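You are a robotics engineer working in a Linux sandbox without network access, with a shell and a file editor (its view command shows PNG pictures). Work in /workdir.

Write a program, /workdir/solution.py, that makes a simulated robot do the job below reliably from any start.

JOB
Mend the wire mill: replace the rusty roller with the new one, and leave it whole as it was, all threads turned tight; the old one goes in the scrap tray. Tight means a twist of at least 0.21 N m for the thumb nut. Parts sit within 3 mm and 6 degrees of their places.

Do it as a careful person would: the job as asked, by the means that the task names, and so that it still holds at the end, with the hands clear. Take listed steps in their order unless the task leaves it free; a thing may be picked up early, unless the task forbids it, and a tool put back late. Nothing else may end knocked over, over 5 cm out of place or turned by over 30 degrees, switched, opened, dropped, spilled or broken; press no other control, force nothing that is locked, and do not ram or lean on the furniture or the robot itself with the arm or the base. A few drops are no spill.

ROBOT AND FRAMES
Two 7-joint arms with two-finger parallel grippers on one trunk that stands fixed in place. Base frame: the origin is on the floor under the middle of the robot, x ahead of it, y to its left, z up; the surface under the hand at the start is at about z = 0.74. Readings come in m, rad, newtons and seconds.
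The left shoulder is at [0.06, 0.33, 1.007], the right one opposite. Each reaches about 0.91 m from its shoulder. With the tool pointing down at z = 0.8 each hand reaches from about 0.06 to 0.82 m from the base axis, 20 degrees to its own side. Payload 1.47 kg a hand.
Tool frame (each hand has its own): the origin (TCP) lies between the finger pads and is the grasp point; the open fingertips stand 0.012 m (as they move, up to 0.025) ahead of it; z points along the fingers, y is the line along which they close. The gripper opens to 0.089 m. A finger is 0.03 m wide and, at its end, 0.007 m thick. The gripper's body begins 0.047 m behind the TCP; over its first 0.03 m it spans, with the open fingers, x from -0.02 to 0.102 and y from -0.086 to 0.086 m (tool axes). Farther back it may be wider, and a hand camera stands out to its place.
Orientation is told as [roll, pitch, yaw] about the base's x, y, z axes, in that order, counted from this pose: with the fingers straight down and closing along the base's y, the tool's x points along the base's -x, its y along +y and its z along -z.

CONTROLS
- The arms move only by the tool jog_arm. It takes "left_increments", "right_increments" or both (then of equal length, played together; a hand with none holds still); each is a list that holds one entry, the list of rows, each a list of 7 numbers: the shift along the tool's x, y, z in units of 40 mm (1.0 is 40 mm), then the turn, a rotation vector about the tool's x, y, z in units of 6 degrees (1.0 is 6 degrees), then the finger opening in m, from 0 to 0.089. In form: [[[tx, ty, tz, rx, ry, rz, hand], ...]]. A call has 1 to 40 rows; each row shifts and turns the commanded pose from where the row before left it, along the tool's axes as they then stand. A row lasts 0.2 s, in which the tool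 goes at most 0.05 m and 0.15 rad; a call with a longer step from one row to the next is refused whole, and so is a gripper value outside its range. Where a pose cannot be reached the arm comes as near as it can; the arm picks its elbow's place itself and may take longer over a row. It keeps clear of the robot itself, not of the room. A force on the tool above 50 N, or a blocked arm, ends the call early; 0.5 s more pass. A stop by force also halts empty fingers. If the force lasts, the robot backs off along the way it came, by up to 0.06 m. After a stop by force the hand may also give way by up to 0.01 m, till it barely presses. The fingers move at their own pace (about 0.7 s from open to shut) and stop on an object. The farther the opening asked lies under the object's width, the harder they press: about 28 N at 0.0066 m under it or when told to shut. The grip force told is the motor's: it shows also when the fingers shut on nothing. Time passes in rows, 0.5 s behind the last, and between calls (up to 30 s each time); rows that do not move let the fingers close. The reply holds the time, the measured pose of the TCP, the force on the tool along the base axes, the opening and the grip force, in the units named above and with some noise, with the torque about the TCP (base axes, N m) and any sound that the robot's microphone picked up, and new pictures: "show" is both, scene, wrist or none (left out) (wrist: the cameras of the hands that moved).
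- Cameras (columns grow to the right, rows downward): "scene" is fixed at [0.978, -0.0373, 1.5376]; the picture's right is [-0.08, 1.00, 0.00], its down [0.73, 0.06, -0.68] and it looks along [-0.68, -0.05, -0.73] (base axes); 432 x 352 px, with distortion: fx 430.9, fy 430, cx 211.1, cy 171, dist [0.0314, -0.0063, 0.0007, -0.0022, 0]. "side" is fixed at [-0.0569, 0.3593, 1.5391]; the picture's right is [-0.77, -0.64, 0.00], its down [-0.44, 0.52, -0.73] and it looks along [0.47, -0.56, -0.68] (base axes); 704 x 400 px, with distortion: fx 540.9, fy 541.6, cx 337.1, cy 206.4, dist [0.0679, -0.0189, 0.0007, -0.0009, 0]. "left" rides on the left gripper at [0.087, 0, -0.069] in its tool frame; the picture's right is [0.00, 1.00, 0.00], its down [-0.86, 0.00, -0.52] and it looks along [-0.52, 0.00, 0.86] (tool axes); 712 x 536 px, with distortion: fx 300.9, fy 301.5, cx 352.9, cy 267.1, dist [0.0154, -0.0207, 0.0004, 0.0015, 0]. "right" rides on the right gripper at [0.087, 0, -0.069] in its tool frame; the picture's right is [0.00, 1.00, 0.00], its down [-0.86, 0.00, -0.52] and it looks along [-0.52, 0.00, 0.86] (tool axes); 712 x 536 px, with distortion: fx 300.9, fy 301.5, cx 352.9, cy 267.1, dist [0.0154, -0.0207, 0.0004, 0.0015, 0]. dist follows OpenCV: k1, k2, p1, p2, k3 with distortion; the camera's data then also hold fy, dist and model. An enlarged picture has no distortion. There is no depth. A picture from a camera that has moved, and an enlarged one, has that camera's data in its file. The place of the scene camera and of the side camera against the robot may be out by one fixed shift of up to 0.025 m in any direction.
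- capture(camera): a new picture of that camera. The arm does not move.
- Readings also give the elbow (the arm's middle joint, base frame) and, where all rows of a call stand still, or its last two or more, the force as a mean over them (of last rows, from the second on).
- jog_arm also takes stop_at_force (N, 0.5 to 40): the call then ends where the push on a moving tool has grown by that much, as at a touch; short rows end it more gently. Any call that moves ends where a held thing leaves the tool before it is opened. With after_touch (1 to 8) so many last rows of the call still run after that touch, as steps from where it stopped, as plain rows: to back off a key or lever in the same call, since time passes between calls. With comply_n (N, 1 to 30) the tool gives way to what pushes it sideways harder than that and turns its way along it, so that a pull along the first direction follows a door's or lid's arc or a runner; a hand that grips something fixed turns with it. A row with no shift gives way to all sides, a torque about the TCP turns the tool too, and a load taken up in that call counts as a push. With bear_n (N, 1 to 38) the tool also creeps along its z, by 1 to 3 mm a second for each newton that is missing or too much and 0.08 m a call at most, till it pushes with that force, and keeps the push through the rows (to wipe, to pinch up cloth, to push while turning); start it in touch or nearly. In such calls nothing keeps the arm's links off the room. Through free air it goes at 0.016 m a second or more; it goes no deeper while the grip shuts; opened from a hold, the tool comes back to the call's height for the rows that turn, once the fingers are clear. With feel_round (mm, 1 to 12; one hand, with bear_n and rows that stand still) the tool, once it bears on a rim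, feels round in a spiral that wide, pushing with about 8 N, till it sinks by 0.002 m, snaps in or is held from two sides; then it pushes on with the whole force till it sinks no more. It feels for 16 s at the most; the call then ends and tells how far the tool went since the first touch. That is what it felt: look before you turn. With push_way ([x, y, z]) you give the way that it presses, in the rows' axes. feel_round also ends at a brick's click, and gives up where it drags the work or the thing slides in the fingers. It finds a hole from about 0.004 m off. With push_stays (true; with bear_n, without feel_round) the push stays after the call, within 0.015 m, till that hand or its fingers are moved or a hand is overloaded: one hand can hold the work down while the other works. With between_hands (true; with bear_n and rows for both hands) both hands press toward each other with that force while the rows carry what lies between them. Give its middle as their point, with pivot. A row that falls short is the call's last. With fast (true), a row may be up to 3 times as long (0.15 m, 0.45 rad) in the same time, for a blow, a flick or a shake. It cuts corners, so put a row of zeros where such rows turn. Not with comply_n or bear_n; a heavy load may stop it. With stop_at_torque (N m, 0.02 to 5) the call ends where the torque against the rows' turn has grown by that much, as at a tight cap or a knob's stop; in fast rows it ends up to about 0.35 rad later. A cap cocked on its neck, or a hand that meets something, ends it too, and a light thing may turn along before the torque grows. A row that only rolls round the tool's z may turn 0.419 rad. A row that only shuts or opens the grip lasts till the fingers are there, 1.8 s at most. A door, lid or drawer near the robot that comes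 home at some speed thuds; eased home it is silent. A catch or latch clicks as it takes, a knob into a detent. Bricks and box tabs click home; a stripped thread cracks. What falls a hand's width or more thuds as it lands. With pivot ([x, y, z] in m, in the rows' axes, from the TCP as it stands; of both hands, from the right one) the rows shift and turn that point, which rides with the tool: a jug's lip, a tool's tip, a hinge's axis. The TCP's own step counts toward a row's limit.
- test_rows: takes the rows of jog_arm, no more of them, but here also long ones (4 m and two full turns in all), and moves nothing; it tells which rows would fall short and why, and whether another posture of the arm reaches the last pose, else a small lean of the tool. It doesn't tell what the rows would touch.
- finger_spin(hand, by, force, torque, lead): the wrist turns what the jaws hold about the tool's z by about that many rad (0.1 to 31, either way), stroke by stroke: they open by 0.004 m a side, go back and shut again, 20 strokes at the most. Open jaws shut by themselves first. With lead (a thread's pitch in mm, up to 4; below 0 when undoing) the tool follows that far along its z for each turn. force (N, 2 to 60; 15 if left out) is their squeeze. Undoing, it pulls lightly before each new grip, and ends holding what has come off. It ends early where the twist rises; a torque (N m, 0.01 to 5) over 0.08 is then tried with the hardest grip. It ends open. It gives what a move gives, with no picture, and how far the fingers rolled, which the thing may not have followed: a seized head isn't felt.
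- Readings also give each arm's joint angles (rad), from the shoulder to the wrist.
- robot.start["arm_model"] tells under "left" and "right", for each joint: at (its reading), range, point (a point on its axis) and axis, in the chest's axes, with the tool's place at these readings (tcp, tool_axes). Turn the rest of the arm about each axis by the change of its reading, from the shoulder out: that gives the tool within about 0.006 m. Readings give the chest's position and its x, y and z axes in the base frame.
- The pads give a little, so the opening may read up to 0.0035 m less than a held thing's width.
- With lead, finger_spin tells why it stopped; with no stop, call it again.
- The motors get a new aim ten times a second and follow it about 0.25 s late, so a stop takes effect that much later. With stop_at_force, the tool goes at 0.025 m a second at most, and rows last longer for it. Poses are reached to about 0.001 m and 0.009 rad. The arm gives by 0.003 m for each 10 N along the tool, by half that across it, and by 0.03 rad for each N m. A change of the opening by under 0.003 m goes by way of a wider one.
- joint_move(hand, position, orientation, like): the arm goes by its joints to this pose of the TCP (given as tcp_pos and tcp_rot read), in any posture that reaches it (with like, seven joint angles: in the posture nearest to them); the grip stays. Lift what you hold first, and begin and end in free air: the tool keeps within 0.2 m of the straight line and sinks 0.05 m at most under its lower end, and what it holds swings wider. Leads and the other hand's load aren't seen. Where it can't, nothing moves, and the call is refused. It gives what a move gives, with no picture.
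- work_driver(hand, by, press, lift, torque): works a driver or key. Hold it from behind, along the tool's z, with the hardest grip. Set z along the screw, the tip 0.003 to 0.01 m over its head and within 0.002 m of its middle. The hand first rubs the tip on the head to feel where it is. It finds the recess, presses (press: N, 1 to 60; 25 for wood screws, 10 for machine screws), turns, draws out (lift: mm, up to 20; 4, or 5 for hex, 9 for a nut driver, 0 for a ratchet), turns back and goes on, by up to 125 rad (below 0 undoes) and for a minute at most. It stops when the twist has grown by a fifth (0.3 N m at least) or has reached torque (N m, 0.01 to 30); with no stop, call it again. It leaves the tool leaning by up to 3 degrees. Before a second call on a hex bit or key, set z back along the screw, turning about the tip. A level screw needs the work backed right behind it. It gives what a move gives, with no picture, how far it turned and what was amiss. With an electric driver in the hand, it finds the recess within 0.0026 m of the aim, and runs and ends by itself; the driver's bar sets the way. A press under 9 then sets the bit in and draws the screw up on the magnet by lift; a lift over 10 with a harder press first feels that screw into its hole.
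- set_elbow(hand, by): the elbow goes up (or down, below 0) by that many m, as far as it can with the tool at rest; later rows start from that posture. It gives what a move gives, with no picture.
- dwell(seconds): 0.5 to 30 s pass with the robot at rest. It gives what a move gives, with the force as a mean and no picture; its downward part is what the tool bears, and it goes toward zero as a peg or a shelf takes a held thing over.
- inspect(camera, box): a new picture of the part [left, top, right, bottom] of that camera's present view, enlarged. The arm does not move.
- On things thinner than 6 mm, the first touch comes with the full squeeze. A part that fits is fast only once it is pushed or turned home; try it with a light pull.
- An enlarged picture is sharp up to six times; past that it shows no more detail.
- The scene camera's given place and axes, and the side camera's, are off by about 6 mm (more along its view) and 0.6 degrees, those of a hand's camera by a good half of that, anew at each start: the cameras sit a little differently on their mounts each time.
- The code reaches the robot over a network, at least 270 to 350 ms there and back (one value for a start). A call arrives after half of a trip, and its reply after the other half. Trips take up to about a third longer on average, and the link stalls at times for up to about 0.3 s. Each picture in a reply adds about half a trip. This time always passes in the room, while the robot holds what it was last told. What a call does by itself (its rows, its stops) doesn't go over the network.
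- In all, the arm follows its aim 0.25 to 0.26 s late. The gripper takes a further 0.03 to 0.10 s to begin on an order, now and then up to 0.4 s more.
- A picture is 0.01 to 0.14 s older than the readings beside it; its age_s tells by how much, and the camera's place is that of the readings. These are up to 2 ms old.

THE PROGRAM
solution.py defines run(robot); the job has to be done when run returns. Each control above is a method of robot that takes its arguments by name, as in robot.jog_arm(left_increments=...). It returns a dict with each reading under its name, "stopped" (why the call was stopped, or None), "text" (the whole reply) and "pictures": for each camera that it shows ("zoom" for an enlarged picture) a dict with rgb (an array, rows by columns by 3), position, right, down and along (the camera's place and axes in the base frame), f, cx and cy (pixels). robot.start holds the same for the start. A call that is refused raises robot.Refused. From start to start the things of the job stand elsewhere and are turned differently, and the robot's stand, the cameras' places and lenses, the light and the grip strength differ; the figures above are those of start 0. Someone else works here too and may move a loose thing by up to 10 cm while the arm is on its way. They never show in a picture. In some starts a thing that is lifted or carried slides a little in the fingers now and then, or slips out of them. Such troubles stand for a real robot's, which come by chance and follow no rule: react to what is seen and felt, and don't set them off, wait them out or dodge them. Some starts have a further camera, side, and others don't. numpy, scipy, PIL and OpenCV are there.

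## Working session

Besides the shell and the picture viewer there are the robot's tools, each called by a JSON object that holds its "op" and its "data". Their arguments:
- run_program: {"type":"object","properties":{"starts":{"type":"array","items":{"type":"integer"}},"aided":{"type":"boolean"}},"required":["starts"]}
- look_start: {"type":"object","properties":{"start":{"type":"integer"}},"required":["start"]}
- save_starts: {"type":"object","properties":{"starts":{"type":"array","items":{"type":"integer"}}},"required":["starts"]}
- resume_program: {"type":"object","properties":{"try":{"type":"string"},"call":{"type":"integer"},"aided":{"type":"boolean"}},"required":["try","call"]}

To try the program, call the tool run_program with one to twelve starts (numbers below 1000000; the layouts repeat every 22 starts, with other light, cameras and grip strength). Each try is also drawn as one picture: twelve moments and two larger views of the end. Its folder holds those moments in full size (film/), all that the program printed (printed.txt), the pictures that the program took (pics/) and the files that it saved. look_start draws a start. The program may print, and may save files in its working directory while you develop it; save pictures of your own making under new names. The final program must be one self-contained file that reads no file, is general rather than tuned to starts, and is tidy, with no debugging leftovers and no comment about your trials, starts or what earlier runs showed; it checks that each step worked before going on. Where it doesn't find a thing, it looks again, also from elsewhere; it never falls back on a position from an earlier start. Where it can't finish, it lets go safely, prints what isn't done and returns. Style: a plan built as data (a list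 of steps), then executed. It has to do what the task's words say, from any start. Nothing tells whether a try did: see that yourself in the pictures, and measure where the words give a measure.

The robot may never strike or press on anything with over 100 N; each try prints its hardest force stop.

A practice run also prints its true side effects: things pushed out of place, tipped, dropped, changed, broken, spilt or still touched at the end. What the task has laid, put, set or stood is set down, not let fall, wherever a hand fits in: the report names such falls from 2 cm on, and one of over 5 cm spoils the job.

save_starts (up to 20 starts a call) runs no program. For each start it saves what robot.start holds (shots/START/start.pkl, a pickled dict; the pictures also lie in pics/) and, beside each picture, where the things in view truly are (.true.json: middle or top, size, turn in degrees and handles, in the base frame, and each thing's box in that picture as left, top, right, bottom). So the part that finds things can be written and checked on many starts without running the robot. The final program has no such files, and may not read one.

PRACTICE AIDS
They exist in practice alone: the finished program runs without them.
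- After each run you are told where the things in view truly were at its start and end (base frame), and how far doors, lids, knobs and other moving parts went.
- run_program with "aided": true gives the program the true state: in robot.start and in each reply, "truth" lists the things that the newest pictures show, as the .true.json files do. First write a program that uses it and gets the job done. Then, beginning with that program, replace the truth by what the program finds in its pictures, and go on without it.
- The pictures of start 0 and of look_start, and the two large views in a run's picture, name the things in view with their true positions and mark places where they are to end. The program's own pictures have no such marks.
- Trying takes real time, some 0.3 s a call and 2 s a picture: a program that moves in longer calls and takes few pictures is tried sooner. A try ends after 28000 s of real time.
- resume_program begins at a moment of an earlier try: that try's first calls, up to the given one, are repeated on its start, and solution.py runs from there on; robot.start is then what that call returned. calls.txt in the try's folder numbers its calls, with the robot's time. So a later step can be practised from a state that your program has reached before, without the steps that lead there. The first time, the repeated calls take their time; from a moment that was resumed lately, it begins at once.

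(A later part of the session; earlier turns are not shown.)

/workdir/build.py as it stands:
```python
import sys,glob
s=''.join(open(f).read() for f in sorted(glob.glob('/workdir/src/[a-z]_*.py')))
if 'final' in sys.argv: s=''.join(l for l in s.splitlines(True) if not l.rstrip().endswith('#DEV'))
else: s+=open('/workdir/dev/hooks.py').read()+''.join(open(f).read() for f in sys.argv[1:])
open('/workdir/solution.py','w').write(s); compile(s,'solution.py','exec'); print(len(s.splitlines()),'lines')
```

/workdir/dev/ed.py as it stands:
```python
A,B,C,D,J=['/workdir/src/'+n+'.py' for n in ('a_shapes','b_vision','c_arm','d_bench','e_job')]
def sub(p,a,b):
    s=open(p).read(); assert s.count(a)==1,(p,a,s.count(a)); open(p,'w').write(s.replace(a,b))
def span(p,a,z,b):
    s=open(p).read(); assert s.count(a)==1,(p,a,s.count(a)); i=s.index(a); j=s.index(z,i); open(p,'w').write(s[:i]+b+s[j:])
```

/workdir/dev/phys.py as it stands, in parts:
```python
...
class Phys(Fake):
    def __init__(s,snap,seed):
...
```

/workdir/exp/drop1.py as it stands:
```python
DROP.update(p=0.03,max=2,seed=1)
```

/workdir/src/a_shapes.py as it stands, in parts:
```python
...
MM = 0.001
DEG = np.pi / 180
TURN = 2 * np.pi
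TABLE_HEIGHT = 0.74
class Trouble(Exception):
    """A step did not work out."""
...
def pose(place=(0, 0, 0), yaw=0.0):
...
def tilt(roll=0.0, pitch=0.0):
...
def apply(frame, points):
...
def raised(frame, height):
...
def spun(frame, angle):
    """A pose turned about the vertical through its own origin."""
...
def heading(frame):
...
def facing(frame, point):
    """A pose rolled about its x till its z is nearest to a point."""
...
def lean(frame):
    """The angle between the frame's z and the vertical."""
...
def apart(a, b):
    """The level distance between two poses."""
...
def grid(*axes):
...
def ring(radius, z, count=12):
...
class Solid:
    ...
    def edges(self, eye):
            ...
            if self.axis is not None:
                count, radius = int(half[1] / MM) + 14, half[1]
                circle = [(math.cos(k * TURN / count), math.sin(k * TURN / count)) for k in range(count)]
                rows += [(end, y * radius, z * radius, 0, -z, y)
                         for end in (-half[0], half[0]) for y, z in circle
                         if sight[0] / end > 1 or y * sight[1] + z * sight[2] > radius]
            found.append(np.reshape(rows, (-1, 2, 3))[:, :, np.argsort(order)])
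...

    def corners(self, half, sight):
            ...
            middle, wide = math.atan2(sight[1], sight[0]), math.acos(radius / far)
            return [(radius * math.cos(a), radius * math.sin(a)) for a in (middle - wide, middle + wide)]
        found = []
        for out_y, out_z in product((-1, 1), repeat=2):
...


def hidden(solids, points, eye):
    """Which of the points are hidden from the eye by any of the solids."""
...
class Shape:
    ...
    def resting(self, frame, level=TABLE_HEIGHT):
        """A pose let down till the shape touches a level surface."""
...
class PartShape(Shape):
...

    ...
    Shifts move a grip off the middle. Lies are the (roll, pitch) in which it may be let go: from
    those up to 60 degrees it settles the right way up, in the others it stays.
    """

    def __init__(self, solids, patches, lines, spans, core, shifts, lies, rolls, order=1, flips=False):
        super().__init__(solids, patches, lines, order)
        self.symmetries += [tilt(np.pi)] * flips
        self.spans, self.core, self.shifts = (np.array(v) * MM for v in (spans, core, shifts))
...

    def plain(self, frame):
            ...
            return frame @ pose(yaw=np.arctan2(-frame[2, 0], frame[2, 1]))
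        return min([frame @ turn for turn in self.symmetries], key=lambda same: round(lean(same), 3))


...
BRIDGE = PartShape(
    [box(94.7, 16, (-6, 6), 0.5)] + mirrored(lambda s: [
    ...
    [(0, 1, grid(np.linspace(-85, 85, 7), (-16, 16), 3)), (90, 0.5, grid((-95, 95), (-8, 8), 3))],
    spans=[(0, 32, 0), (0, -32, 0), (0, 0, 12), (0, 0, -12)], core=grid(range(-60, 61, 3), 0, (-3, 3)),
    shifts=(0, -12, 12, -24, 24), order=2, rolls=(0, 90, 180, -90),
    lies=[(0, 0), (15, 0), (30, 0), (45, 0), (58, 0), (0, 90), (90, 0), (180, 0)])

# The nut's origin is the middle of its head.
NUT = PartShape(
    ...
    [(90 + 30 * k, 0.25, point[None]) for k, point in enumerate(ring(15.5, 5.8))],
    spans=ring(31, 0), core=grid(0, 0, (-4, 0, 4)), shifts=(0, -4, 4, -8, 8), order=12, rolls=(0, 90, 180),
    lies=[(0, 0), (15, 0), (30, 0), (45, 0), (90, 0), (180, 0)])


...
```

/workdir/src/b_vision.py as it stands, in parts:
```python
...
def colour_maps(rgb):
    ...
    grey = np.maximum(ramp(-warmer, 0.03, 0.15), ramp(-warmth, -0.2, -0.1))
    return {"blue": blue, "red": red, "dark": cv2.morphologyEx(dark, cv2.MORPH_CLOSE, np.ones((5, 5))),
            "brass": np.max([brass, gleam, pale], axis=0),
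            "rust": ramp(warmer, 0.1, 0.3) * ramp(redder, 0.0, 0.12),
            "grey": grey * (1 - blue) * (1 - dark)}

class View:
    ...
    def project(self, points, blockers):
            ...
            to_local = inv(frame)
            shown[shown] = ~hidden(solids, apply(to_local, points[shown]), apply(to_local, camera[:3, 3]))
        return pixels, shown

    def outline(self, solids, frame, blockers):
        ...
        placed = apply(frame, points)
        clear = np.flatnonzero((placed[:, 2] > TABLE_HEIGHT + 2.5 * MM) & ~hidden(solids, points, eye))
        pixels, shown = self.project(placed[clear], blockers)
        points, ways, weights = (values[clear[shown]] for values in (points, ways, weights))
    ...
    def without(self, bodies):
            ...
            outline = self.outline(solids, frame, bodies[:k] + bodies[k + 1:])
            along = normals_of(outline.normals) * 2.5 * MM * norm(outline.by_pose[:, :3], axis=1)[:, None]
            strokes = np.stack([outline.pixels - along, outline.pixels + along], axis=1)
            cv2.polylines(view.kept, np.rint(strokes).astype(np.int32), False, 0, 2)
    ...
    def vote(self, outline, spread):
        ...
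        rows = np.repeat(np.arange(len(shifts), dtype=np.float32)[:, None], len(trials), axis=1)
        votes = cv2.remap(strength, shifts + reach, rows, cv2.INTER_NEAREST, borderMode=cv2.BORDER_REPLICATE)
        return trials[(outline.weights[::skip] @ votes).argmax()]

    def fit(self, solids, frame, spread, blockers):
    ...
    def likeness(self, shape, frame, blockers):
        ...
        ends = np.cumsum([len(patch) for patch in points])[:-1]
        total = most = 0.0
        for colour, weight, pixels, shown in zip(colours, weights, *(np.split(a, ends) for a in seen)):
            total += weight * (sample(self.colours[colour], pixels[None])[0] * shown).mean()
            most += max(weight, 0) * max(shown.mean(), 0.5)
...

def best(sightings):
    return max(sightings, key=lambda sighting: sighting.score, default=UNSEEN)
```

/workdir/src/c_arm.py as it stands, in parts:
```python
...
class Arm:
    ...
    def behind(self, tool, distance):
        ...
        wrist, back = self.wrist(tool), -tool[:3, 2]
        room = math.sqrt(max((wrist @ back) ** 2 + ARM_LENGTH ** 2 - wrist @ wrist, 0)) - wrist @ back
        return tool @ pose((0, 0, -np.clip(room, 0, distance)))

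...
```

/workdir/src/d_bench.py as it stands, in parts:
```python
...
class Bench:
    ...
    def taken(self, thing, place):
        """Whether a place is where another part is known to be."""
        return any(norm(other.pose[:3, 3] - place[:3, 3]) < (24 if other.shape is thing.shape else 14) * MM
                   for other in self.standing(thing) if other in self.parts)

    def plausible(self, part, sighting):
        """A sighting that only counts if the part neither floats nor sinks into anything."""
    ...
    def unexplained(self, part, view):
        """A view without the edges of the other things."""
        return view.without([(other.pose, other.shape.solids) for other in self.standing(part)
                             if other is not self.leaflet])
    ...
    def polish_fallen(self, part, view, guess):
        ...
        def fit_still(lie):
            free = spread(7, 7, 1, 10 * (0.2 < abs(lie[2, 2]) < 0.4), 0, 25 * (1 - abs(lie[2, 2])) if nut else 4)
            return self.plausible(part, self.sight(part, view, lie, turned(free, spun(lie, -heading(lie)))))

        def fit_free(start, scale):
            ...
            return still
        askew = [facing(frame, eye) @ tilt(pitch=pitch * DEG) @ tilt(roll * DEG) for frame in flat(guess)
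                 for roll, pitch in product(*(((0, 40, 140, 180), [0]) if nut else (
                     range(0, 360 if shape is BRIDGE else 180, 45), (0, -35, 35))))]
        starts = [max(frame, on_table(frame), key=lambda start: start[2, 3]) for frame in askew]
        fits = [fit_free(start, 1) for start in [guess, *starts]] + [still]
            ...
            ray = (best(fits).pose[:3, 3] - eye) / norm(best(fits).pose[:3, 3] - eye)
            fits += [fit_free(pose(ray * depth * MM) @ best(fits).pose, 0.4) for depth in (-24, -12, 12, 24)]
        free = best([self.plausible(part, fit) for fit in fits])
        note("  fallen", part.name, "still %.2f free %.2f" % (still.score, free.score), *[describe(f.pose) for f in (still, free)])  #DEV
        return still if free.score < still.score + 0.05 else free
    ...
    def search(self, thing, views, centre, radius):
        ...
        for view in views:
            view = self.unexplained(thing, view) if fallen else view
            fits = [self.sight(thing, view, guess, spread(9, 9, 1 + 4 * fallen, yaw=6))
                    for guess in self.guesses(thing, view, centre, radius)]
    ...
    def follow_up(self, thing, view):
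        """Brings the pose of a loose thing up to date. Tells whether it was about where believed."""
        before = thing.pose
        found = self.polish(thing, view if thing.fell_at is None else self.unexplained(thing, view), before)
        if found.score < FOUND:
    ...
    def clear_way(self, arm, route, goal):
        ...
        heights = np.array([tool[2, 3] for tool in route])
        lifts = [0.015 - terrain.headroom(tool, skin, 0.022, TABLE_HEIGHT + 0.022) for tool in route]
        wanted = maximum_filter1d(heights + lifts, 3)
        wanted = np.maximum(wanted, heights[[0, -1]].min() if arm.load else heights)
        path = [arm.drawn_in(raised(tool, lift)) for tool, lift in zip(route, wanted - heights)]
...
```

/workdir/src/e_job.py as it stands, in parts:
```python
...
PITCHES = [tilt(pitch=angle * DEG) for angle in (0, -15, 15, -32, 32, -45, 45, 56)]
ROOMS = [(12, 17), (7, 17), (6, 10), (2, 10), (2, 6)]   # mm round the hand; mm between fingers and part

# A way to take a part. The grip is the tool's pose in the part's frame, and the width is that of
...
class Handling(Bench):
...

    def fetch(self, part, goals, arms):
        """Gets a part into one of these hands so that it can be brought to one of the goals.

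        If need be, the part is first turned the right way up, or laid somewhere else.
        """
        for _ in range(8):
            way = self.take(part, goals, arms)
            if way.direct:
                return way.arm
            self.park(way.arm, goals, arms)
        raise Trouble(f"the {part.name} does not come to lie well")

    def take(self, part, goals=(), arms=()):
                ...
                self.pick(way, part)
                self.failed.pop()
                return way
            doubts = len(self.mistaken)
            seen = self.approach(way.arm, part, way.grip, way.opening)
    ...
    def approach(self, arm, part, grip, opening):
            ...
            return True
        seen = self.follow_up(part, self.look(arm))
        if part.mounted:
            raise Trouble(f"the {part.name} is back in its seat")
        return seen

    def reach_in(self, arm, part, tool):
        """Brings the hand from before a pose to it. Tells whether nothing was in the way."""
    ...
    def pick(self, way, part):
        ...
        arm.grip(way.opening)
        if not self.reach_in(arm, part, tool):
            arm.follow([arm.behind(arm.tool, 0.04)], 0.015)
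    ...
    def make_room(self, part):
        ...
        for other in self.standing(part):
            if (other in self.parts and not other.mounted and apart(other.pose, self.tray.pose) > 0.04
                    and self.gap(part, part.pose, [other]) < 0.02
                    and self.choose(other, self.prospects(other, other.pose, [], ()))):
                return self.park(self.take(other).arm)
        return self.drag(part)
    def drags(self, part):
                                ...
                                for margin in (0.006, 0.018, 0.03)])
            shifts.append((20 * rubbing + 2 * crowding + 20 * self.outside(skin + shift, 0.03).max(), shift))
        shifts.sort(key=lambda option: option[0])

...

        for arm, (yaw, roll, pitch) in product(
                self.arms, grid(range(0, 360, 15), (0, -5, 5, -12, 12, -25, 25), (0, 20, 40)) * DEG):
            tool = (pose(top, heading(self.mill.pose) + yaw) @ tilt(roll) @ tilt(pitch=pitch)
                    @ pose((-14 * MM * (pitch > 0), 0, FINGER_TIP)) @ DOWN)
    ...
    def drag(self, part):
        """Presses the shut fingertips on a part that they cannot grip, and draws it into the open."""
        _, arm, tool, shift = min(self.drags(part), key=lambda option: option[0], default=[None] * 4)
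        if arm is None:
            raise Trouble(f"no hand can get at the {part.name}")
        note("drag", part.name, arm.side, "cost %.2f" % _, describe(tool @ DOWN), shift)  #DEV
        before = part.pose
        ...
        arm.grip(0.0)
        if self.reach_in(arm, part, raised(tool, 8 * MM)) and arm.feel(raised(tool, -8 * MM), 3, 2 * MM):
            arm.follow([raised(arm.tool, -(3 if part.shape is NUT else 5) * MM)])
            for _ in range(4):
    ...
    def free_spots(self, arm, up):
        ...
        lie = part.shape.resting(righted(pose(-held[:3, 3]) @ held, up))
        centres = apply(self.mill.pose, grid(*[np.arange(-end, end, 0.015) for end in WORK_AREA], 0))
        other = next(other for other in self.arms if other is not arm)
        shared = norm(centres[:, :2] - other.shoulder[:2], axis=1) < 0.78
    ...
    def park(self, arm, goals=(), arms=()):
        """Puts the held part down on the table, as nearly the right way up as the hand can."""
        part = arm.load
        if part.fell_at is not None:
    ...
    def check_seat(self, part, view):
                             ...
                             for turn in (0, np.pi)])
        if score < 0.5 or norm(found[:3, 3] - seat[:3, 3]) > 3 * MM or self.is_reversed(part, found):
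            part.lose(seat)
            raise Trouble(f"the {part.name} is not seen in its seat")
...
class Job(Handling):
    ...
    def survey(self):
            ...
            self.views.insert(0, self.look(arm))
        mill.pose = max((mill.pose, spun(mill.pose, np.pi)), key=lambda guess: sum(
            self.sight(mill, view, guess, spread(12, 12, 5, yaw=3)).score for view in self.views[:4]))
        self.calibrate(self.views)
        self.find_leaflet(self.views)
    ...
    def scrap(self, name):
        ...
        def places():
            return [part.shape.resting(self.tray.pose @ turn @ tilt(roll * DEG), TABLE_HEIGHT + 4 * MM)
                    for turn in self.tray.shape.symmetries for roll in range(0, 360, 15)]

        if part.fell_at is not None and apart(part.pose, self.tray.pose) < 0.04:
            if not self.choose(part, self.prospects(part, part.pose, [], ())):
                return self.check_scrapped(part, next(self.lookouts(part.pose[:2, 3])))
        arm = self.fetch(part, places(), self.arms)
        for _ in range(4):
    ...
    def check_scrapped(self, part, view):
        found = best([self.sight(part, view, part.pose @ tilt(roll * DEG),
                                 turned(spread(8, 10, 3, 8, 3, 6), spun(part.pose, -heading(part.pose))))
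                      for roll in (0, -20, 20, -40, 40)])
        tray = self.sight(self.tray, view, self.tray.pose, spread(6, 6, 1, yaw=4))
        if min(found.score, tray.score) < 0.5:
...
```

```bash
cd /workdir && cp -r src src_v3 && cat > /tmp/t1.py <<'EOF'
exec(open('/workdir/dev/ed.py').read())
sub(A,"""                count, radius = int(half[1] / MM) + 14, half[1]
                circle = [(math.cos(k * TURN / count), math.sin(k * TURN / count)) for k in range(count)]
""","""                count, radius = int(half[1] / MM) + 14, half[1]
                angles = [k * TURN / count for k in range(count)]
                circle = zip(map(math.cos, angles), map(math.sin, angles))
""")
sub(A,"for end in (-half[0], half[0]) for y, z in circle\n","for y, z in circle for end in (-half[0], half[0])\n")
sub(A,"""            return [(radius * math.cos(a), radius * math.sin(a)) for a in (middle - wide, middle + wide)]
""","""            return [(radius * math.cos(angle), radius * math.sin(angle))
                    for angle in (middle - wide, middle + wide)]
""")
sub(A,"""    def __init__(self, solids, patches, lines, spans, core, shifts, lies, rolls, order=1, flips=False):
""","""    def __init__(self, solids, patches, lines, spans, core, shifts, lies, rolls,
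                 order=1, flips=False):
""")
sub(A,"""    those up to 60 degrees it settles the right way up, in the others it stays.
""","""    those up to 60 degrees it settles the right way up, in the others it stays. Rolls are the ways
    up in which it is looked for after a fall. A part that flips looks the same upside down.
""")
sub(A,"""        return min([frame @ turn for turn in self.symmetries], key=lambda same: round(lean(same), 3))
""","""        alike = [frame @ turn for turn in self.symmetries]
        return min(alike, key=lambda same: round(lean(same), 3))
""")
sub(A,"""    spans=[(0, 32, 0), (0, -32, 0), (0, 0, 12), (0, 0, -12)], core=grid(range(-60, 61, 3), 0, (-3, 3)),
    shifts=(0, -12, 12, -24, 24), order=2, rolls=(0, 90, 180, -90),
""","""    spans=[(0, 32, 0), (0, -32, 0), (0, 0, 12), (0, 0, -12)],
    core=grid(range(-60, 61, 3), 0, (-3, 3)),
    shifts=(0, -12, 12, -24, 24), order=2, rolls=(0, 90, 180, -90),
""")
sub(A,"""    spans=ring(31, 0), core=grid(0, 0, (-4, 0, 4)), shifts=(0, -4, 4, -8, 8), order=12, rolls=(0, 90, 180),
""","""    spans=ring(31, 0), core=grid(0, 0, (-4, 0, 4)),
    shifts=(0, -4, 4, -8, 8), order=12, rolls=(0, 90, 180),
""")
sub(B,"""    return {"blue": blue, "red": red, "dark": cv2.morphologyEx(dark, cv2.MORPH_CLOSE, np.ones((5, 5))),
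            "brass": np.max([brass, gleam, pale], axis=0),
""","""    return {"blue": blue, "red": red,
            "dark": cv2.morphologyEx(dark, cv2.MORPH_CLOSE, np.ones((5, 5))),
            "brass": np.max([brass, gleam, pale], axis=0),
""")
sub(B,"""            shown[shown] = ~hidden(solids, apply(to_local, points[shown]), apply(to_local, camera[:3, 3]))
""","""            eye = apply(to_local, camera[:3, 3])
            shown[shown] = ~hidden(solids, apply(to_local, points[shown]), eye)
""")
sub(B,"""        clear = np.flatnonzero((placed[:, 2] > TABLE_HEIGHT + 2.5 * MM) & ~hidden(solids, points, eye))
""","""        off_table = placed[:, 2] > TABLE_HEIGHT + 2.5 * MM
        clear = np.flatnonzero(off_table & ~hidden(solids, points, eye))
""")
sub(B,"""            along = normals_of(outline.normals) * 2.5 * MM * norm(outline.by_pose[:, :3], axis=1)[:, None]
""","""            lengths = 2.5 * MM * norm(outline.by_pose[:, :3], axis=1)
            along = normals_of(outline.normals) * lengths[:, None]
""")
sub(B,"""        votes = cv2.remap(strength, shifts + reach, rows, cv2.INTER_NEAREST, borderMode=cv2.BORDER_REPLICATE)
""","""        votes = cv2.remap(strength, shifts + reach, rows, cv2.INTER_NEAREST,
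                          borderMode=cv2.BORDER_REPLICATE)
""")
sub(B,"""        total = most = 0.0
        for colour, weight, pixels, shown in zip(colours, weights, *(np.split(a, ends) for a in seen)):
""","""        by_patch = [np.split(values, ends) for values in seen]
        total = most = 0.0
        for colour, weight, pixels, shown in zip(colours, weights, *by_patch):
""")
sub(C,"""        room = math.sqrt(max((wrist @ back) ** 2 + ARM_LENGTH ** 2 - wrist @ wrist, 0)) - wrist @ back
""","""        outward = wrist @ back
        room = math.sqrt(max(outward ** 2 + ARM_LENGTH ** 2 - wrist @ wrist, 0)) - outward
""")
sub(D,"""        return any(norm(other.pose[:3, 3] - place[:3, 3]) < (24 if other.shape is thing.shape else 14) * MM
                   for other in self.standing(thing) if other in self.parts)
""","""        return any(
            norm(other.pose[:3, 3] - place[:3, 3]) < (24 if other.shape is thing.shape else 14) * MM
            for other in self.standing(thing) if other in self.parts)
""")
sub(D,"""        \"\"\"A view without the edges of the other things.\"\"\"
        return view.without(""","""        \"\"\"A view in which to look for a part: if it fell, without the edges of the other things.\"\"\"
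        if part.fell_at is None:
            return view
        return view.without(""")
sub(D,"            view = self.unexplained(thing, view) if fallen else view\n","            view = self.unexplained(thing, view)\n")
sub(D,"self.polish(thing, view if thing.fell_at is None else self.unexplained(thing, view), before)","self.polish(thing, self.unexplained(thing, view), before)")
sub(D,"""            free = spread(7, 7, 1, 10 * (0.2 < abs(lie[2, 2]) < 0.4), 0, 25 * (1 - abs(lie[2, 2])) if nut else 4)
            return self.plausible(part, self.sight(part, view, lie, turned(free, spun(lie, -heading(lie)))))
""","""            upright = abs(lie[2, 2])
            leeway = spread(7, 7, 1, 10 * (0.2 < upright < 0.4), 0, 25 * (1 - upright) if nut else 4)
            return self.plausible(part, self.sight(part, view, lie, levelled(leeway, lie)))
""".replace("            leeway = spread(7, 7, 1, 10 * (0.2 < upright < 0.4), 0, 25 * (1 - upright) if nut else 4)\n","            leeway = spread(7, 7, 1, roll=10 * (0.2 < upright < 0.4),\n                            yaw=25 * (1 - upright) if nut else 4)\n"))
sub(B,'''def best(sightings):''','''def levelled(leeway, frame):
    """A spread given along, across and over a pose on the table, told in the pose's own axes."""
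    return turned(leeway, spun(frame, -heading(frame)))


def best(sightings):''')
sub(D,"""        askew = [facing(frame, eye) @ tilt(pitch=pitch * DEG) @ tilt(roll * DEG) for frame in flat(guess)
                 for roll, pitch in product(*(((0, 40, 140, 180), [0]) if nut else (
                     range(0, 360 if shape is BRIDGE else 180, 45), (0, -35, 35))))]
""","""        rolls = {NUT: (0, 40, 140, 180), BRIDGE: range(0, 360, 45)}.get(shape, range(0, 180, 45))
        askew = [facing(frame, eye) @ tilt(pitch=pitch * DEG) @ tilt(roll * DEG)
                 for frame, roll, pitch in product(flat(guess), rolls, [0] if nut else [0, -35, 35])]
""".replace("for frame, roll, pitch in product(flat(guess), rolls, [0] if nut else [0, -35, 35])]","for frame in flat(guess) for roll in rolls for pitch in pitches]").replace("        askew =","        pitches = [0] if nut else [0, -35, 35]\n        askew ="))
sub(D,"""            fits += [fit_free(pose(ray * depth * MM) @ best(fits).pose, 0.4) for depth in (-24, -12, 12, 24)]
""","""            fits += [fit_free(pose(ray * depth * MM) @ best(fits).pose, 0.4)
                     for depth in (-24, -12, 12, 24)]
""")
sub(D,'''"""Brings the pose of a loose thing up to date. Tells whether it was about where believed."""''','''"""Brings a loose thing's pose up to date. Tells whether it was about where believed."""''')
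sub(D,"""        lifts = [0.015 - terrain.headroom(tool, skin, 0.022, TABLE_HEIGHT + 0.022) for tool in route]
""","""        lifts = [0.015 - terrain.headroom(tool, skin, 0.022, TABLE_HEIGHT + 0.022)
                 for tool in route]
""")
sub(J,"ROOMS = [(12, 17), (7, 17), (6, 10), (2, 10), (2, 6)]   # mm round the hand; mm between fingers and part\n",
"ROOMS = [(12, 17), (7, 17), (6, 10), (2, 10), (2, 6)]   # mm round the hand; mm of play in the jaws\n")
sub(J,"""            if (other in self.parts and not other.mounted and apart(other.pose, self.tray.pose) > 0.04
                    and self.gap(part, part.pose, [other]) < 0.02
                    and self.choose(other, self.prospects(other, other.pose, [], ()))):
""","""            if (other in self.parts and not other.mounted and not self.in_tray(other)
                    and self.gap(part, part.pose, [other]) < 0.02 and self.can_take(other)):
""")
sub(J,'''    def fetch(self, part, goals, arms):''','''    def can_take(self, part):
        return self.choose(part, self.prospects(part, part.pose, [], ())) is not None

    def in_tray(self, part):
        return apart(part.pose, self.tray.pose) < 0.04

    def fetch(self, part, goals, arms):''')
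sub(J,"""        if part.fell_at is not None and apart(part.pose, self.tray.pose) < 0.04:
            if not self.choose(part, self.prospects(part, part.pose, [], ())):
                return self.check_scrapped(part, next(self.lookouts(part.pose[:2, 3])))
""","""        if part.fell_at is not None and self.in_tray(part) and not self.can_take(part):
            return self.check_scrapped(part, next(self.lookouts(part.pose[:2, 3])))
""")
sub(J,"""            shifts.append((20 * rubbing + 2 * crowding + 20 * self.outside(skin + shift, 0.03).max(), shift))
""","""            overhang = self.outside(skin + shift, 0.03).max()
            shifts.append((20 * rubbing + 2 * crowding + 20 * overhang, shift))
""")
sub(J,"""        for arm, (yaw, roll, pitch) in product(
                self.arms, grid(range(0, 360, 15), (0, -5, 5, -12, 12, -25, 25), (0, 20, 40)) * DEG):
""","""        angles = grid(range(0, 360, 15), (0, -5, 5, -12, 12, -25, 25), (0, 20, 40)) * DEG
        for arm, (yaw, roll, pitch) in product(self.arms, angles):
""")
sub(J,'''        """Presses the shut fingertips on a part that they cannot grip, and draws it into the open."""
        _, arm, tool, shift = min(self.drags(part), key=lambda option: option[0], default=[None] * 4)
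        if arm is None:
            raise Trouble(f"no hand can get at the {part.name}")
''','''        """Presses the shut fingertips on a part that they cannot grip, and draws it free."""
        options = list(self.drags(part))
        if not options:
            raise Trouble(f"no hand can get at the {part.name}")
        _, arm, tool, shift = min(options, key=lambda option: option[0])
''')
sub(J,"""        if self.reach_in(arm, part, raised(tool, 8 * MM)) and arm.feel(raised(tool, -8 * MM), 3, 2 * MM):
""","""        if self.reach_in(arm, raised(tool, 8 * MM)) and arm.feel(raised(tool, -8 * MM), 3, 2 * MM):
""")
sub(J,"def reach_in(self, arm, part, tool):","def reach_in(self, arm, tool):")
sub(J,"self.reach_in(arm, part, tool)","self.reach_in(arm, tool)")
sub(J,"""        centres = apply(self.mill.pose, grid(*[np.arange(-end, end, 0.015) for end in WORK_AREA], 0))
""","""        along, across = (np.arange(-end, end, 0.015) for end in WORK_AREA)
        centres = apply(self.mill.pose, grid(along, across, 0))
""")
sub(J,"""        if score < 0.5 or norm(found[:3, 3] - seat[:3, 3]) > 3 * MM or self.is_reversed(part, found):
""","""        if (score < 0.5 or norm(found[:3, 3] - seat[:3, 3]) > 3 * MM
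                or self.is_reversed(part, found)):
""")
sub(J,"""        mill.pose = max((mill.pose, spun(mill.pose, np.pi)), key=lambda guess: sum(
            self.sight(mill, view, guess, spread(12, 12, 5, yaw=3)).score for view in self.views[:4]))
""","""        leeway = spread(12, 12, 5, yaw=3)
        mill.pose = max((mill.pose, spun(mill.pose, np.pi)), key=lambda guess: sum(
            self.sight(mill, view, guess, leeway).score for view in self.views[:4]))
""")
sub(J,"""            return [part.shape.resting(self.tray.pose @ turn @ tilt(roll * DEG), TABLE_HEIGHT + 4 * MM)
""","""            floor = TABLE_HEIGHT + 4 * MM
            return [part.shape.resting(self.tray.pose @ turn @ tilt(roll * DEG), floor)
""")
sub(J,"""        found = best([self.sight(part, view, part.pose @ tilt(roll * DEG),
                                 turned(spread(8, 10, 3, 8, 3, 6), spun(part.pose, -heading(part.pose))))
                      for roll in (0, -20, 20, -40, 40)])
""","""        leeway = levelled(spread(8, 10, 3, 8, 3, 6), part.pose)
        found = best([self.sight(part, view, part.pose @ tilt(roll * DEG), leeway)
                      for roll in (0, -20, 20, -40, 40)])
""")
# no-progress loop
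sub(J,"""        If need be, the part is first turned the right way up, or laid somewhere else.
        \"\"\"
        for _ in range(8):
            way = self.take(part, goals, arms)
            if way.direct:
                return way.arm
            self.park(way.arm, goals, arms)
""","""        If need be, the part is first turned the right way up, or laid somewhere else. Where
        that takes more than one turn, the hand varies its grip and its spot.
        \"\"\"
        for turn in range(8):
            way = self.take(part, goals, arms)
            if way.direct:
                return way.arm
            release = self.park(way.arm, goals, arms)
            if turn:
                self.failed.append(release)
""")
sub(J,'''        """Puts the held part down on the table, as nearly the right way up as the hand can."""
''','''        """Puts the held part down, as nearly the right way up as it can. Returns the hand's pose."""
'''.replace("Puts the held part down, as nearly the right way up as it can. Returns the hand's pose.","Puts the held part down, as nearly upright as it can. Returns the pose it let go at."))
sub(J,"""                self.failed.pop()
                self.let_go(arm)
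""","""                release = self.failed.pop()
                self.let_go(arm)
""")
sub(J,"""                self.follow_up(part, self.look(arm))
                return
""","""                self.follow_up(part, self.look(arm))
                return release
""")
EOF
python3 /tmp/t1.py && python3 build.py && grep -nv '#DEV$' src/*.py | awk -F: '{l=$0; sub(/^[^:]*:[^:]*:/,"",l); if (length(l)>100) print $1":"$2":"length(l)}'; cat dev/pb.sh; grep -n "reach_in\|unexplained" dev/*.py | head
```

```text
2173 lines
#!/bin/bash
# usage: pb.sh from to
export OMP_NUM_THREADS=1; cd /workdir
FK=/tmp/fk python3 dev/phys.py "range($1,$2,2)" > /tmp/pa.log 2>&1 &
FK=/tmp/fk2 python3 dev/phys.py "range($1+1,$2,2)" > /tmp/pb.log 2>&1; wait
sort -n /tmp/pa.log /tmp/pb.log > /tmp/p.log
awk '{print $2}' /tmp/p.log | sort | uniq -c | tr '\n' ' '; echo
dev/evalq.py:32:        how='near'; f=job.polish(part,job.unexplained(part,view),part.pose)
dev/show.py:7:    un=job.unexplained(part,view); P=true_poses(t,part.shape); P=sorted(P,key=lambda T:abs(part.shape.bottom(T)-.74))[:4] if t['centre'][2]<.762 else P
dev/showq.py:8:        f=job.polish(part,job.unexplained(part,view),part.pose)
```

```bash
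cd /workdir && cat > /tmp/t2.py <<'EOF'
exec(open('/workdir/dev/ed.py').read())
sub(A,"circle = zip(map(math.cos, angles), map(math.sin, angles))","circle = [(math.cos(angle), math.sin(angle)) for angle in angles]")
sub(A,"for y, z in circle for end in (-half[0], half[0])\n","for end in (-half[0], half[0]) for y, z in circle\n")
EOF
python3 /tmp/t2.py && python3 build.py && time dev/pb.sh 0 16; cut -c1-170 /tmp/p.log
```

```text
2173 lines
      1 floor      15 ok 
0 ok L15 s9 crank-s (  76   -2 148) lean   0 t 16 parks 0 drags 0 hard 1 cpu 3 the # is back in its seat
1 ok L20 s6 new rol (-187  -70  15) lean   0 t 39 parks 0 drags 0 hard 8 cpu 5
2 ok L15 s6 new rol (  -1    1  75) lean   0 t 8 parks 0 drags 0 hard 3 cpu 1
3 ok L15 s1 crank-s ( -89   62  16) lean  90 t 77 parks 1 drags 1 hard 22 cpu 12
4 ok L11 s3 bridge ( -76 -132  10) lean   0 t 36 parks 0 drags 0 hard 8 cpu 2
5 ok L7 s10 other n (-183   62   6) lean 180 t 95 parks 2 drags 0 hard 5 cpu 12
6 ok L18 s9 crank-s ( -26   96  11) lean   0 t 29 parks 0 drags 0 hard 4 cpu 4
7 floor L19 s9 crank-s ( 174   63 -43320) lean  90 t 0 parks 0 drags 0 hard 0 cpu 0
8 ok L11 s1 crank-s (  52 -114  16) lean  90 t 79 parks 1 drags 0 hard 5 cpu 8
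9 ok L18 s5 rusty r (  16  -69  15) lean   0 t 46 parks 0 drags 0 hard 10 cpu 5
10 ok L13 s3 bridge (  -5 -110  10) lean   0 t 38 parks 0 drags 0 hard 8 cpu 2
11 ok L4 s10 other n (-124   -4   6) lean 180 t 84 parks 2 drags 0 hard 5 cpu 9
12 ok L5 s7 grooved (  -2 -103  15) lean   0 t 34 parks 0 drags 0 hard 8 cpu 4
13 ok L17 s9 crank-s (  76  -84   6) lean 180 t 92 parks 2 drags 0 hard 5 cpu 12
14 ok L6 s4 grooved (-261   53  15) lean   0 t 37 parks 0 drags 0 hard 9 cpu 5
15 ok L19 s7 grooved ( -79  -89  18) lean   3 t 53 parks 0 drags 0 hard 9 cpu 5
real	1m3.437s
user	1m34.676s
sys	0m0.719s
```

```bash
cd /workdir && python3 build.py exp/drop1.py
```

```text
2174 lines
```

{"op": "run_program", "data": {"starts": [30,31,32,33,34,35,36,37], "aided": true}}

```text
start 30: the program ran to its end; ended at 871 s after 410 calls; force stops 0; side effects: none; picture: runs/026_start30/film.png
truly, at the start (base frame, m): new roller middle [0.632, 0.194, 0.755], turned 67.0 degrees; grooved roller middle [0.52, 0.075, 0.846], turned -90.0 degrees; mill bridge middle [0.52, 0.08, 0.869], turned -90.0 degrees; thumb nut middle [0.52, 0.159, 0.885], turned -90.0 degrees; thumb nut middle [0.52, 0.001, 0.885], turned -90.0 degrees; rusty roller middle [0.52, 0.075, 0.815], turned -90.0 degrees; scrap top [0.385, -0.145, 0.744], turned -90.0 degrees; scrap tray middle [0.385, -0.145, 0.752], turned -90.0 degrees
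truly, at the end (base frame, m): new roller middle [0.52, 0.075, 0.815], turned -90.0 degrees; grooved roller middle [0.52, 0.074, 0.845], turned -90.0 degrees; mill bridge middle [0.521, 0.079, 0.868], turned -90.0 degrees; thumb nut middle [0.52, 0.159, 0.885], turned 106.0 degrees; thumb nut middle [0.52, 0.001, 0.885], turned -35.0 degrees; rusty roller middle [0.386, -0.151, 0.759], turned -90.0 degrees; scrap top [0.385, -0.145, 0.744], turned -90.0 degrees
Could not unscrew the crank-side nut: the crank-side nut slipped out of the left hand.
Could not unscrew the crank-side nut: the new roller slipped out of the left hand.
The other nut bears 0.35 N m.
The crank-side nut bears 0.33 N m.
The mill is mended.
sim time 871.0 calls 410 cpu 89

start 31: the program ran to its end; ended at 1072 s after 452 calls; force stops 0; side effects: none; picture: runs/026_start31/film.png
truly, at the start (base frame, m): new roller middle [0.508, 0.198, 0.755], turned 32.0 degrees; grooved roller middle [0.47, 0.025, 0.846], turned -90.0 degrees; mill bridge middle [0.47, 0.03, 0.869], turned -90.0 degrees; thumb nut middle [0.47, 0.109, 0.885], turned -90.0 degrees; thumb nut middle [0.47, -0.049, 0.885], turned -90.0 degrees; rusty roller middle [0.47, 0.025, 0.815], turned -90.0 degrees; scrap top [0.335, -0.195, 0.744], turned -90.0 degrees; scrap tray middle [0.335, -0.195, 0.752], turned -90.0 degrees
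truly, at the end (base frame, m): new roller middle [0.47, 0.025, 0.815], turned -90.0 degrees; grooved roller middle [0.47, 0.024, 0.845], turned -90.0 degrees; mill bridge middle [0.47, 0.029, 0.868], turned -90.0 degrees; thumb nut middle [0.47, 0.109, 0.885], turned -93.0 degrees; thumb nut middle [0.47, -0.049, 0.885], turned -53.0 degrees; rusty roller middle [0.334, -0.202, 0.759], turned -90.0 degrees; scrap top [0.335, -0.195, 0.744], turned -90.0 degrees; scrap tray middle [0.335, -0.195, 0.752], turned -90.0 degrees
Could not unscrew the other nut: the other nut slipped out of the left hand.
Could not take out the grooved roller: the grooved roller slipped out of the left hand.
The other nut bears 0.37 N m.
The crank-side nut bears 0.42 N m.
The mill is mended.
sim time 1071.3 calls 452 cpu 124

start 32: the program ran to its end; ended at 904 s after 410 calls; force stops 0; side effects: none; picture: runs/026_start32/film.png
truly, at the start (base frame, m): new roller middle [0.565, 0.212, 0.755], turned -134.0 degrees; grooved roller middle [0.47, 0.025, 0.846], turned -90.0 degrees; mill bridge middle [0.47, 0.03, 0.869], turned -90.0 degrees; thumb nut middle [0.47, 0.109, 0.885], turned -90.0 degrees; thumb nut middle [0.47, -0.049, 0.885], turned -90.0 degrees; rusty roller middle [0.47, 0.025, 0.815], turned -90.0 degrees; scrap top [0.335, -0.195, 0.744], turned -90.0 degrees; scrap tray middle [0.335, -0.195, 0.752], turned -90.0 degrees
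truly, at the end (base frame, m): new roller middle [0.47, 0.024, 0.815], turned -90.0 degrees; grooved roller middle [0.47, 0.025, 0.845], turned -90.0 degrees; mill bridge middle [0.47, 0.03, 0.868], turned -90.0 degrees; thumb nut middle [0.47, 0.109, 0.885], turned 93.0 degrees; thumb nut middle [0.47, -0.049, 0.885], turned 15.0 degrees; rusty roller middle [0.335, -0.2, 0.759], turned -90.0 degrees; scrap top [0.335, -0.195, 0.744], turned -90.0 degrees; scrap tray middle [0.335, -0.195, 0.752], turned -90.0 degrees
Could not put in the new roller: the new roller slipped out of the left hand.
Could not put back the grooved roller: the fingers missed the grooved roller.
Could not screw on the other nut: the other nut slipped out of the left hand.
The other nut bears 0.35 N m.
The crank-side nut bears 0.34 N m.
The mill is mended.
sim time 903.9 calls 410 cpu 74

start 33: the program ran to its end; ended at 986 s after 439 calls; force stops 0; side effects: none; picture: runs/026_start33/film.png
truly, at the start (base frame, m): new roller middle [0.494, 0.245, 0.755], turned -139.0 degrees; grooved roller middle [0.668, 0.138, 0.846], turned -45.0 degrees; mill bridge middle [0.665, 0.141, 0.869], turned -45.0 degrees; thumb nut middle [0.609, 0.197, 0.885], turned -45.0 degrees; thumb nut middle [0.721, 0.086, 0.885], turned -45.0 degrees; rusty roller middle [0.668, 0.138, 0.815], turned -45.0 degrees; scrap top [0.728, -0.113, 0.744], turned -45.0 degrees
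truly, at the end (base frame, m): new roller middle [0.669, 0.138, 0.815], turned -45.0 degrees; grooved roller middle [0.668, 0.138, 0.845], turned -45.0 degrees; mill bridge middle [0.666, 0.142, 0.868], turned -45.0 degrees; thumb nut middle [0.609, 0.197, 0.885], turned 67.0 degrees; thumb nut middle [0.721, 0.086, 0.885], turned 137.0 degrees; rusty roller middle [0.725, -0.109, 0.759], turned 135.0 degrees; scrap top [0.728, -0.113, 0.744], turned -45.0 degrees
Could not lay the rusty roller in the scrap tray: the rusty roller slipped out of the right hand.
Could not lay the rusty roller in the scrap tray: the fingers missed the rusty roller.
Could not put in the new roller: the new roller slipped out of the left hand.
The other nut bears 0.34 N m.
The crank-side nut bears 0.33 N m.
The mill is mended.
sim time 986.4 calls 439 cpu 102

start 34: the program ran to its end; ended at 924 s after 416 calls; force stops 0; side effects: none; picture: runs/026_start34/film.png
truly, at the start (base frame, m): new roller middle [0.361, 0.176, 0.755], turned 54.0 degrees; grooved roller middle [0.47, 0.025, 0.846], turned -90.0 degrees; mill bridge middle [0.47, 0.03, 0.869], turned -90.0 degrees; thumb nut middle [0.47, 0.109, 0.885], turned -90.0 degrees; thumb nut middle [0.47, -0.049, 0.885], turned -90.0 degrees; rusty roller middle [0.47, 0.025, 0.815], turned -90.0 degrees; scrap top [0.335, -0.195, 0.744], turned -90.0 degrees; scrap tray middle [0.335, -0.195, 0.752], turned -90.0 degrees
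truly, at the end (base frame, m): new roller middle [0.47, 0.024, 0.815], turned -90.0 degrees; grooved roller middle [0.47, 0.024, 0.845], turned -90.0 degrees; mill bridge middle [0.471, 0.029, 0.868], turned -90.0 degrees; thumb nut middle [0.47, 0.109, 0.885], turned 91.0 degrees; thumb nut middle [0.47, -0.049, 0.885], turned -13.0 degrees; rusty roller middle [0.335, -0.202, 0.759], turned -90.0 degrees; scrap top [0.335, -0.195, 0.744], turned -90.0 degrees; scrap tray middle [0.335, -0.195, 0.752], turned -90.0 degrees
Could not take out the grooved roller: the grooved roller slipped out of the left hand.
Could not put back the bridge: the bridge slipped out of the left hand.
The other nut bears 0.36 N m.
The crank-side nut bears 0.35 N m.
The mill is mended.
sim time 923.6 calls 416 cpu 97

start 35: the program ran to its end; ended at 900 s after 421 calls; force stops 0; side effects: none; picture: runs/026_start35/film.png
truly, at the start (base frame, m): new roller middle [0.55, 0.203, 0.755], turned -68.0 degrees; grooved roller middle [0.62, -0.025, 0.846], turned -90.0 degrees; mill bridge middle [0.62, -0.02, 0.869], turned -90.0 degrees; thumb nut middle [0.62, 0.059, 0.885], turned -90.0 degrees; thumb nut middle [0.62, -0.099, 0.885], turned -90.0 degrees; rusty roller middle [0.62, -0.025, 0.815], turned -90.0 degrees; scrap top [0.485, -0.245, 0.744], turned -90.0 degrees; scrap tray middle [0.485, -0.245, 0.752], turned -90.0 degrees
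truly, at the end (base frame, m): new roller middle [0.62, -0.025, 0.815], turned -90.0 degrees; grooved roller middle [0.62, -0.025, 0.845], turned -90.0 degrees; mill bridge middle [0.62, -0.02, 0.868], turned -90.0 degrees; thumb nut middle [0.62, 0.059, 0.885], turned 23.0 degrees; thumb nut middle [0.62, -0.099, 0.885], turned -135.0 degrees; rusty roller middle [0.485, -0.249, 0.759], turned -90.0 degrees; scrap top [0.485, -0.245, 0.744], turned -90.0 degrees; scrap tray middle [0.485, -0.245, 0.752], turned -90.0 degrees
Could not unscrew the crank-side nut: the crank-side nut slipped out of the right hand.
Could not unscrew the crank-side nut: the crank-side nut slipped out of the right hand.
The other nut bears 0.36 N m.
The crank-side nut bears 0.34 N m.
The mill is mended.
sim time 899.9 calls 421 cpu 71

start 36: the program ran to its end; ended at 1116 s after 507 calls; force stops 0; side effects: none; picture: runs/026_start36/film.png
truly, at the start (base frame, m): new roller middle [0.432, 0.216, 0.755], turned 180.0 degrees; grooved roller middle [0.668, 0.138, 0.846], turned -45.0 degrees; mill bridge middle [0.665, 0.141, 0.869], turned -45.0 degrees; thumb nut middle [0.609, 0.197, 0.885], turned -45.0 degrees; thumb nut middle [0.721, 0.086, 0.885], turned -45.0 degrees; rusty roller middle [0.668, 0.138, 0.815], turned -45.0 degrees; scrap top [0.728, -0.113, 0.744], turned -45.0 degrees
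truly, at the end (base frame, m): new roller middle [0.668, 0.137, 0.815], turned -45.0 degrees; grooved roller middle [0.668, 0.137, 0.845], turned -45.0 degrees; mill bridge middle [0.665, 0.141, 0.868], turned -45.0 degrees; thumb nut middle [0.609, 0.197, 0.885], turned -179.0 degrees; thumb nut middle [0.721, 0.086, 0.885], turned 139.0 degrees; rusty roller middle [0.734, -0.115, 0.759], turned -44.0 degrees; scrap top [0.728, -0.113, 0.744], turned -45.0 degrees
Could not unscrew the other nut: the other nut slipped out of the left hand.
Could not lay the rusty roller in the scrap tray: the fingers met something on their way to the rusty roller.
Could not lay the rusty roller in the scrap tray: the rusty roller slipped out of the right hand.
Could not lay the rusty roller in the scrap tray: the fingers met something on their way to the rusty roller.
Could not put back the grooved roller: the fingers met something on their way to the grooved roller.
The other nut bears 0.39 N m.
The crank-side nut bears 0.45 N m.
The mill is mended.
sim time 1116.1 calls 507 cpu 100

start 37: the program ran to its end; ended at 1325 s after 635 calls; force stops 0; side effects: none; picture: runs/026_start37/film.png
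truly, at the start (base frame, m): new roller middle [0.576, 0.072, 0.755], turned -23.0 degrees; grooved roller middle [0.668, 0.138, 0.846], turned -45.0 degrees; mill bridge middle [0.665, 0.141, 0.869], turned -45.0 degrees; thumb nut middle [0.609, 0.197, 0.885], turned -45.0 degrees; thumb nut middle [0.721, 0.086, 0.885], turned -45.0 degrees; rusty roller middle [0.668, 0.138, 0.815], turned -45.0 degrees; scrap top [0.728, -0.113, 0.744], turned -45.0 degrees
truly, at the end (base frame, m): new roller middle [0.668, 0.137, 0.815], turned -45.0 degrees; grooved roller middle [0.668, 0.138, 0.845], turned -45.0 degrees; mill bridge middle [0.665, 0.141, 0.868], turned -45.0 degrees; thumb nut middle [0.609, 0.197, 0.885], turned -67.0 degrees; thumb nut middle [0.721, 0.086, 0.885], turned 70.0 degrees; rusty roller middle [0.727, -0.11, 0.759], turned 135.0 degrees; scrap top [0.728, -0.113, 0.744], turned -45.0 degrees
Could not unscrew the other nut: the other nut slipped out of the left hand.
Could not take out the grooved roller: the grooved roller slipped out of the left hand.
Could not screw on the other nut: the fingers met something on their way to the other nut.
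Could not screw on the other nut: the other nut does not take to its thread.
Could not screw on the other nut: the other nut is not seen in its seat.
The other nut bears 0.35 N m.
The crank-side nut bears 0.34 N m.
The mill is mended.
sim time 1324.3 calls 635 cpu 138
```

```bash
cd /workdir; for s in 32 33 36 37; do echo == $s; grep -nE "TROUBLE|DROPPED|leant" runs/026_start$s/log.txt | cut -c1-150; done; grep -c "leant" runs/026_start3*/log.txt
```

```text
== 32
390: 377.0 #168 DROPPED new roller [0.5228, 0.107, 0.9255]
392: 381.1 #169 TROUBLE put in the new roller the new roller slipped out of the left hand
781: 469.5 #202 TROUBLE put back the grooved roller the fingers missed the grooved roller
1012: 690.7 #311 DROPPED other nut [0.5384, 0.288, 0.8041]
1014: 693.6 #312 TROUBLE screw on the other nut the other nut slipped out of the left hand
== 33
376: 375.9 #159 DROPPED rusty roller [0.5709, -0.0244, 0.8097]
378: 379.3 #160 TROUBLE lay the rusty roller in the scrap tray the rusty roller slipped out of the right hand
664: 416.5 #173 TROUBLE lay the rusty roller in the scrap tray the fingers missed the rusty roller
1098: 510.6 #205 DROPPED new roller [0.5378, 0.2285, 0.8891]
1100: 514.0 #206 TROUBLE put in the new roller the new roller slipped out of the left hand
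== 36
208: 246.7 #95 DROPPED other nut [0.5458, 0.2975, 0.8068]
210: 251.3 #96 TROUBLE unscrew the other nut the other nut slipped out of the left hand
926: 392.9 #159 TROUBLE lay the rusty roller in the scrap tray the fingers met something on their way to the rusty roller
995: 452.9 #188 DROPPED rusty roller [0.42, 0.1121, 0.8158]
997: 455.9 #189 TROUBLE lay the rusty roller in the scrap tray the rusty roller slipped out of the right hand
1287: 511.6 #201 TROUBLE lay the rusty roller in the scrap tray the fingers met something on their way to the rusty roller
1517: 662.2 #272 TROUBLE put back the grooved roller the fingers met something on their way to the grooved roller
== 37
213: 250.2 #100 DROPPED other nut [0.6472, 0.3014, 0.8081]
215: 255.0 #101 TROUBLE unscrew the other nut the other nut slipped out of the left hand
737: 368.1 #147 DROPPED grooved roller [0.5934, 0.3013, 0.8768]
739: 373.5 #148 TROUBLE take out the grooved roller the grooved roller slipped out of the left hand
1520: 776.7 #335 TROUBLE screw on the other nut the fingers met something on their way to the other nut
1814:1012.3 #482 TROUBLE screw on the other nut the other nut does not take to its thread
2209:1223.4 #582 TROUBLE screw on the other nut the other nut is not seen in its seat
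runs/026_start30/log.txt:0
runs/026_start31/log.txt:0
runs/026_start32/log.txt:0
runs/026_start33/log.txt:0
runs/026_start34/log.txt:0
runs/026_start35/log.txt:0
runs/026_start36/log.txt:0
runs/026_start37/log.txt:0
```

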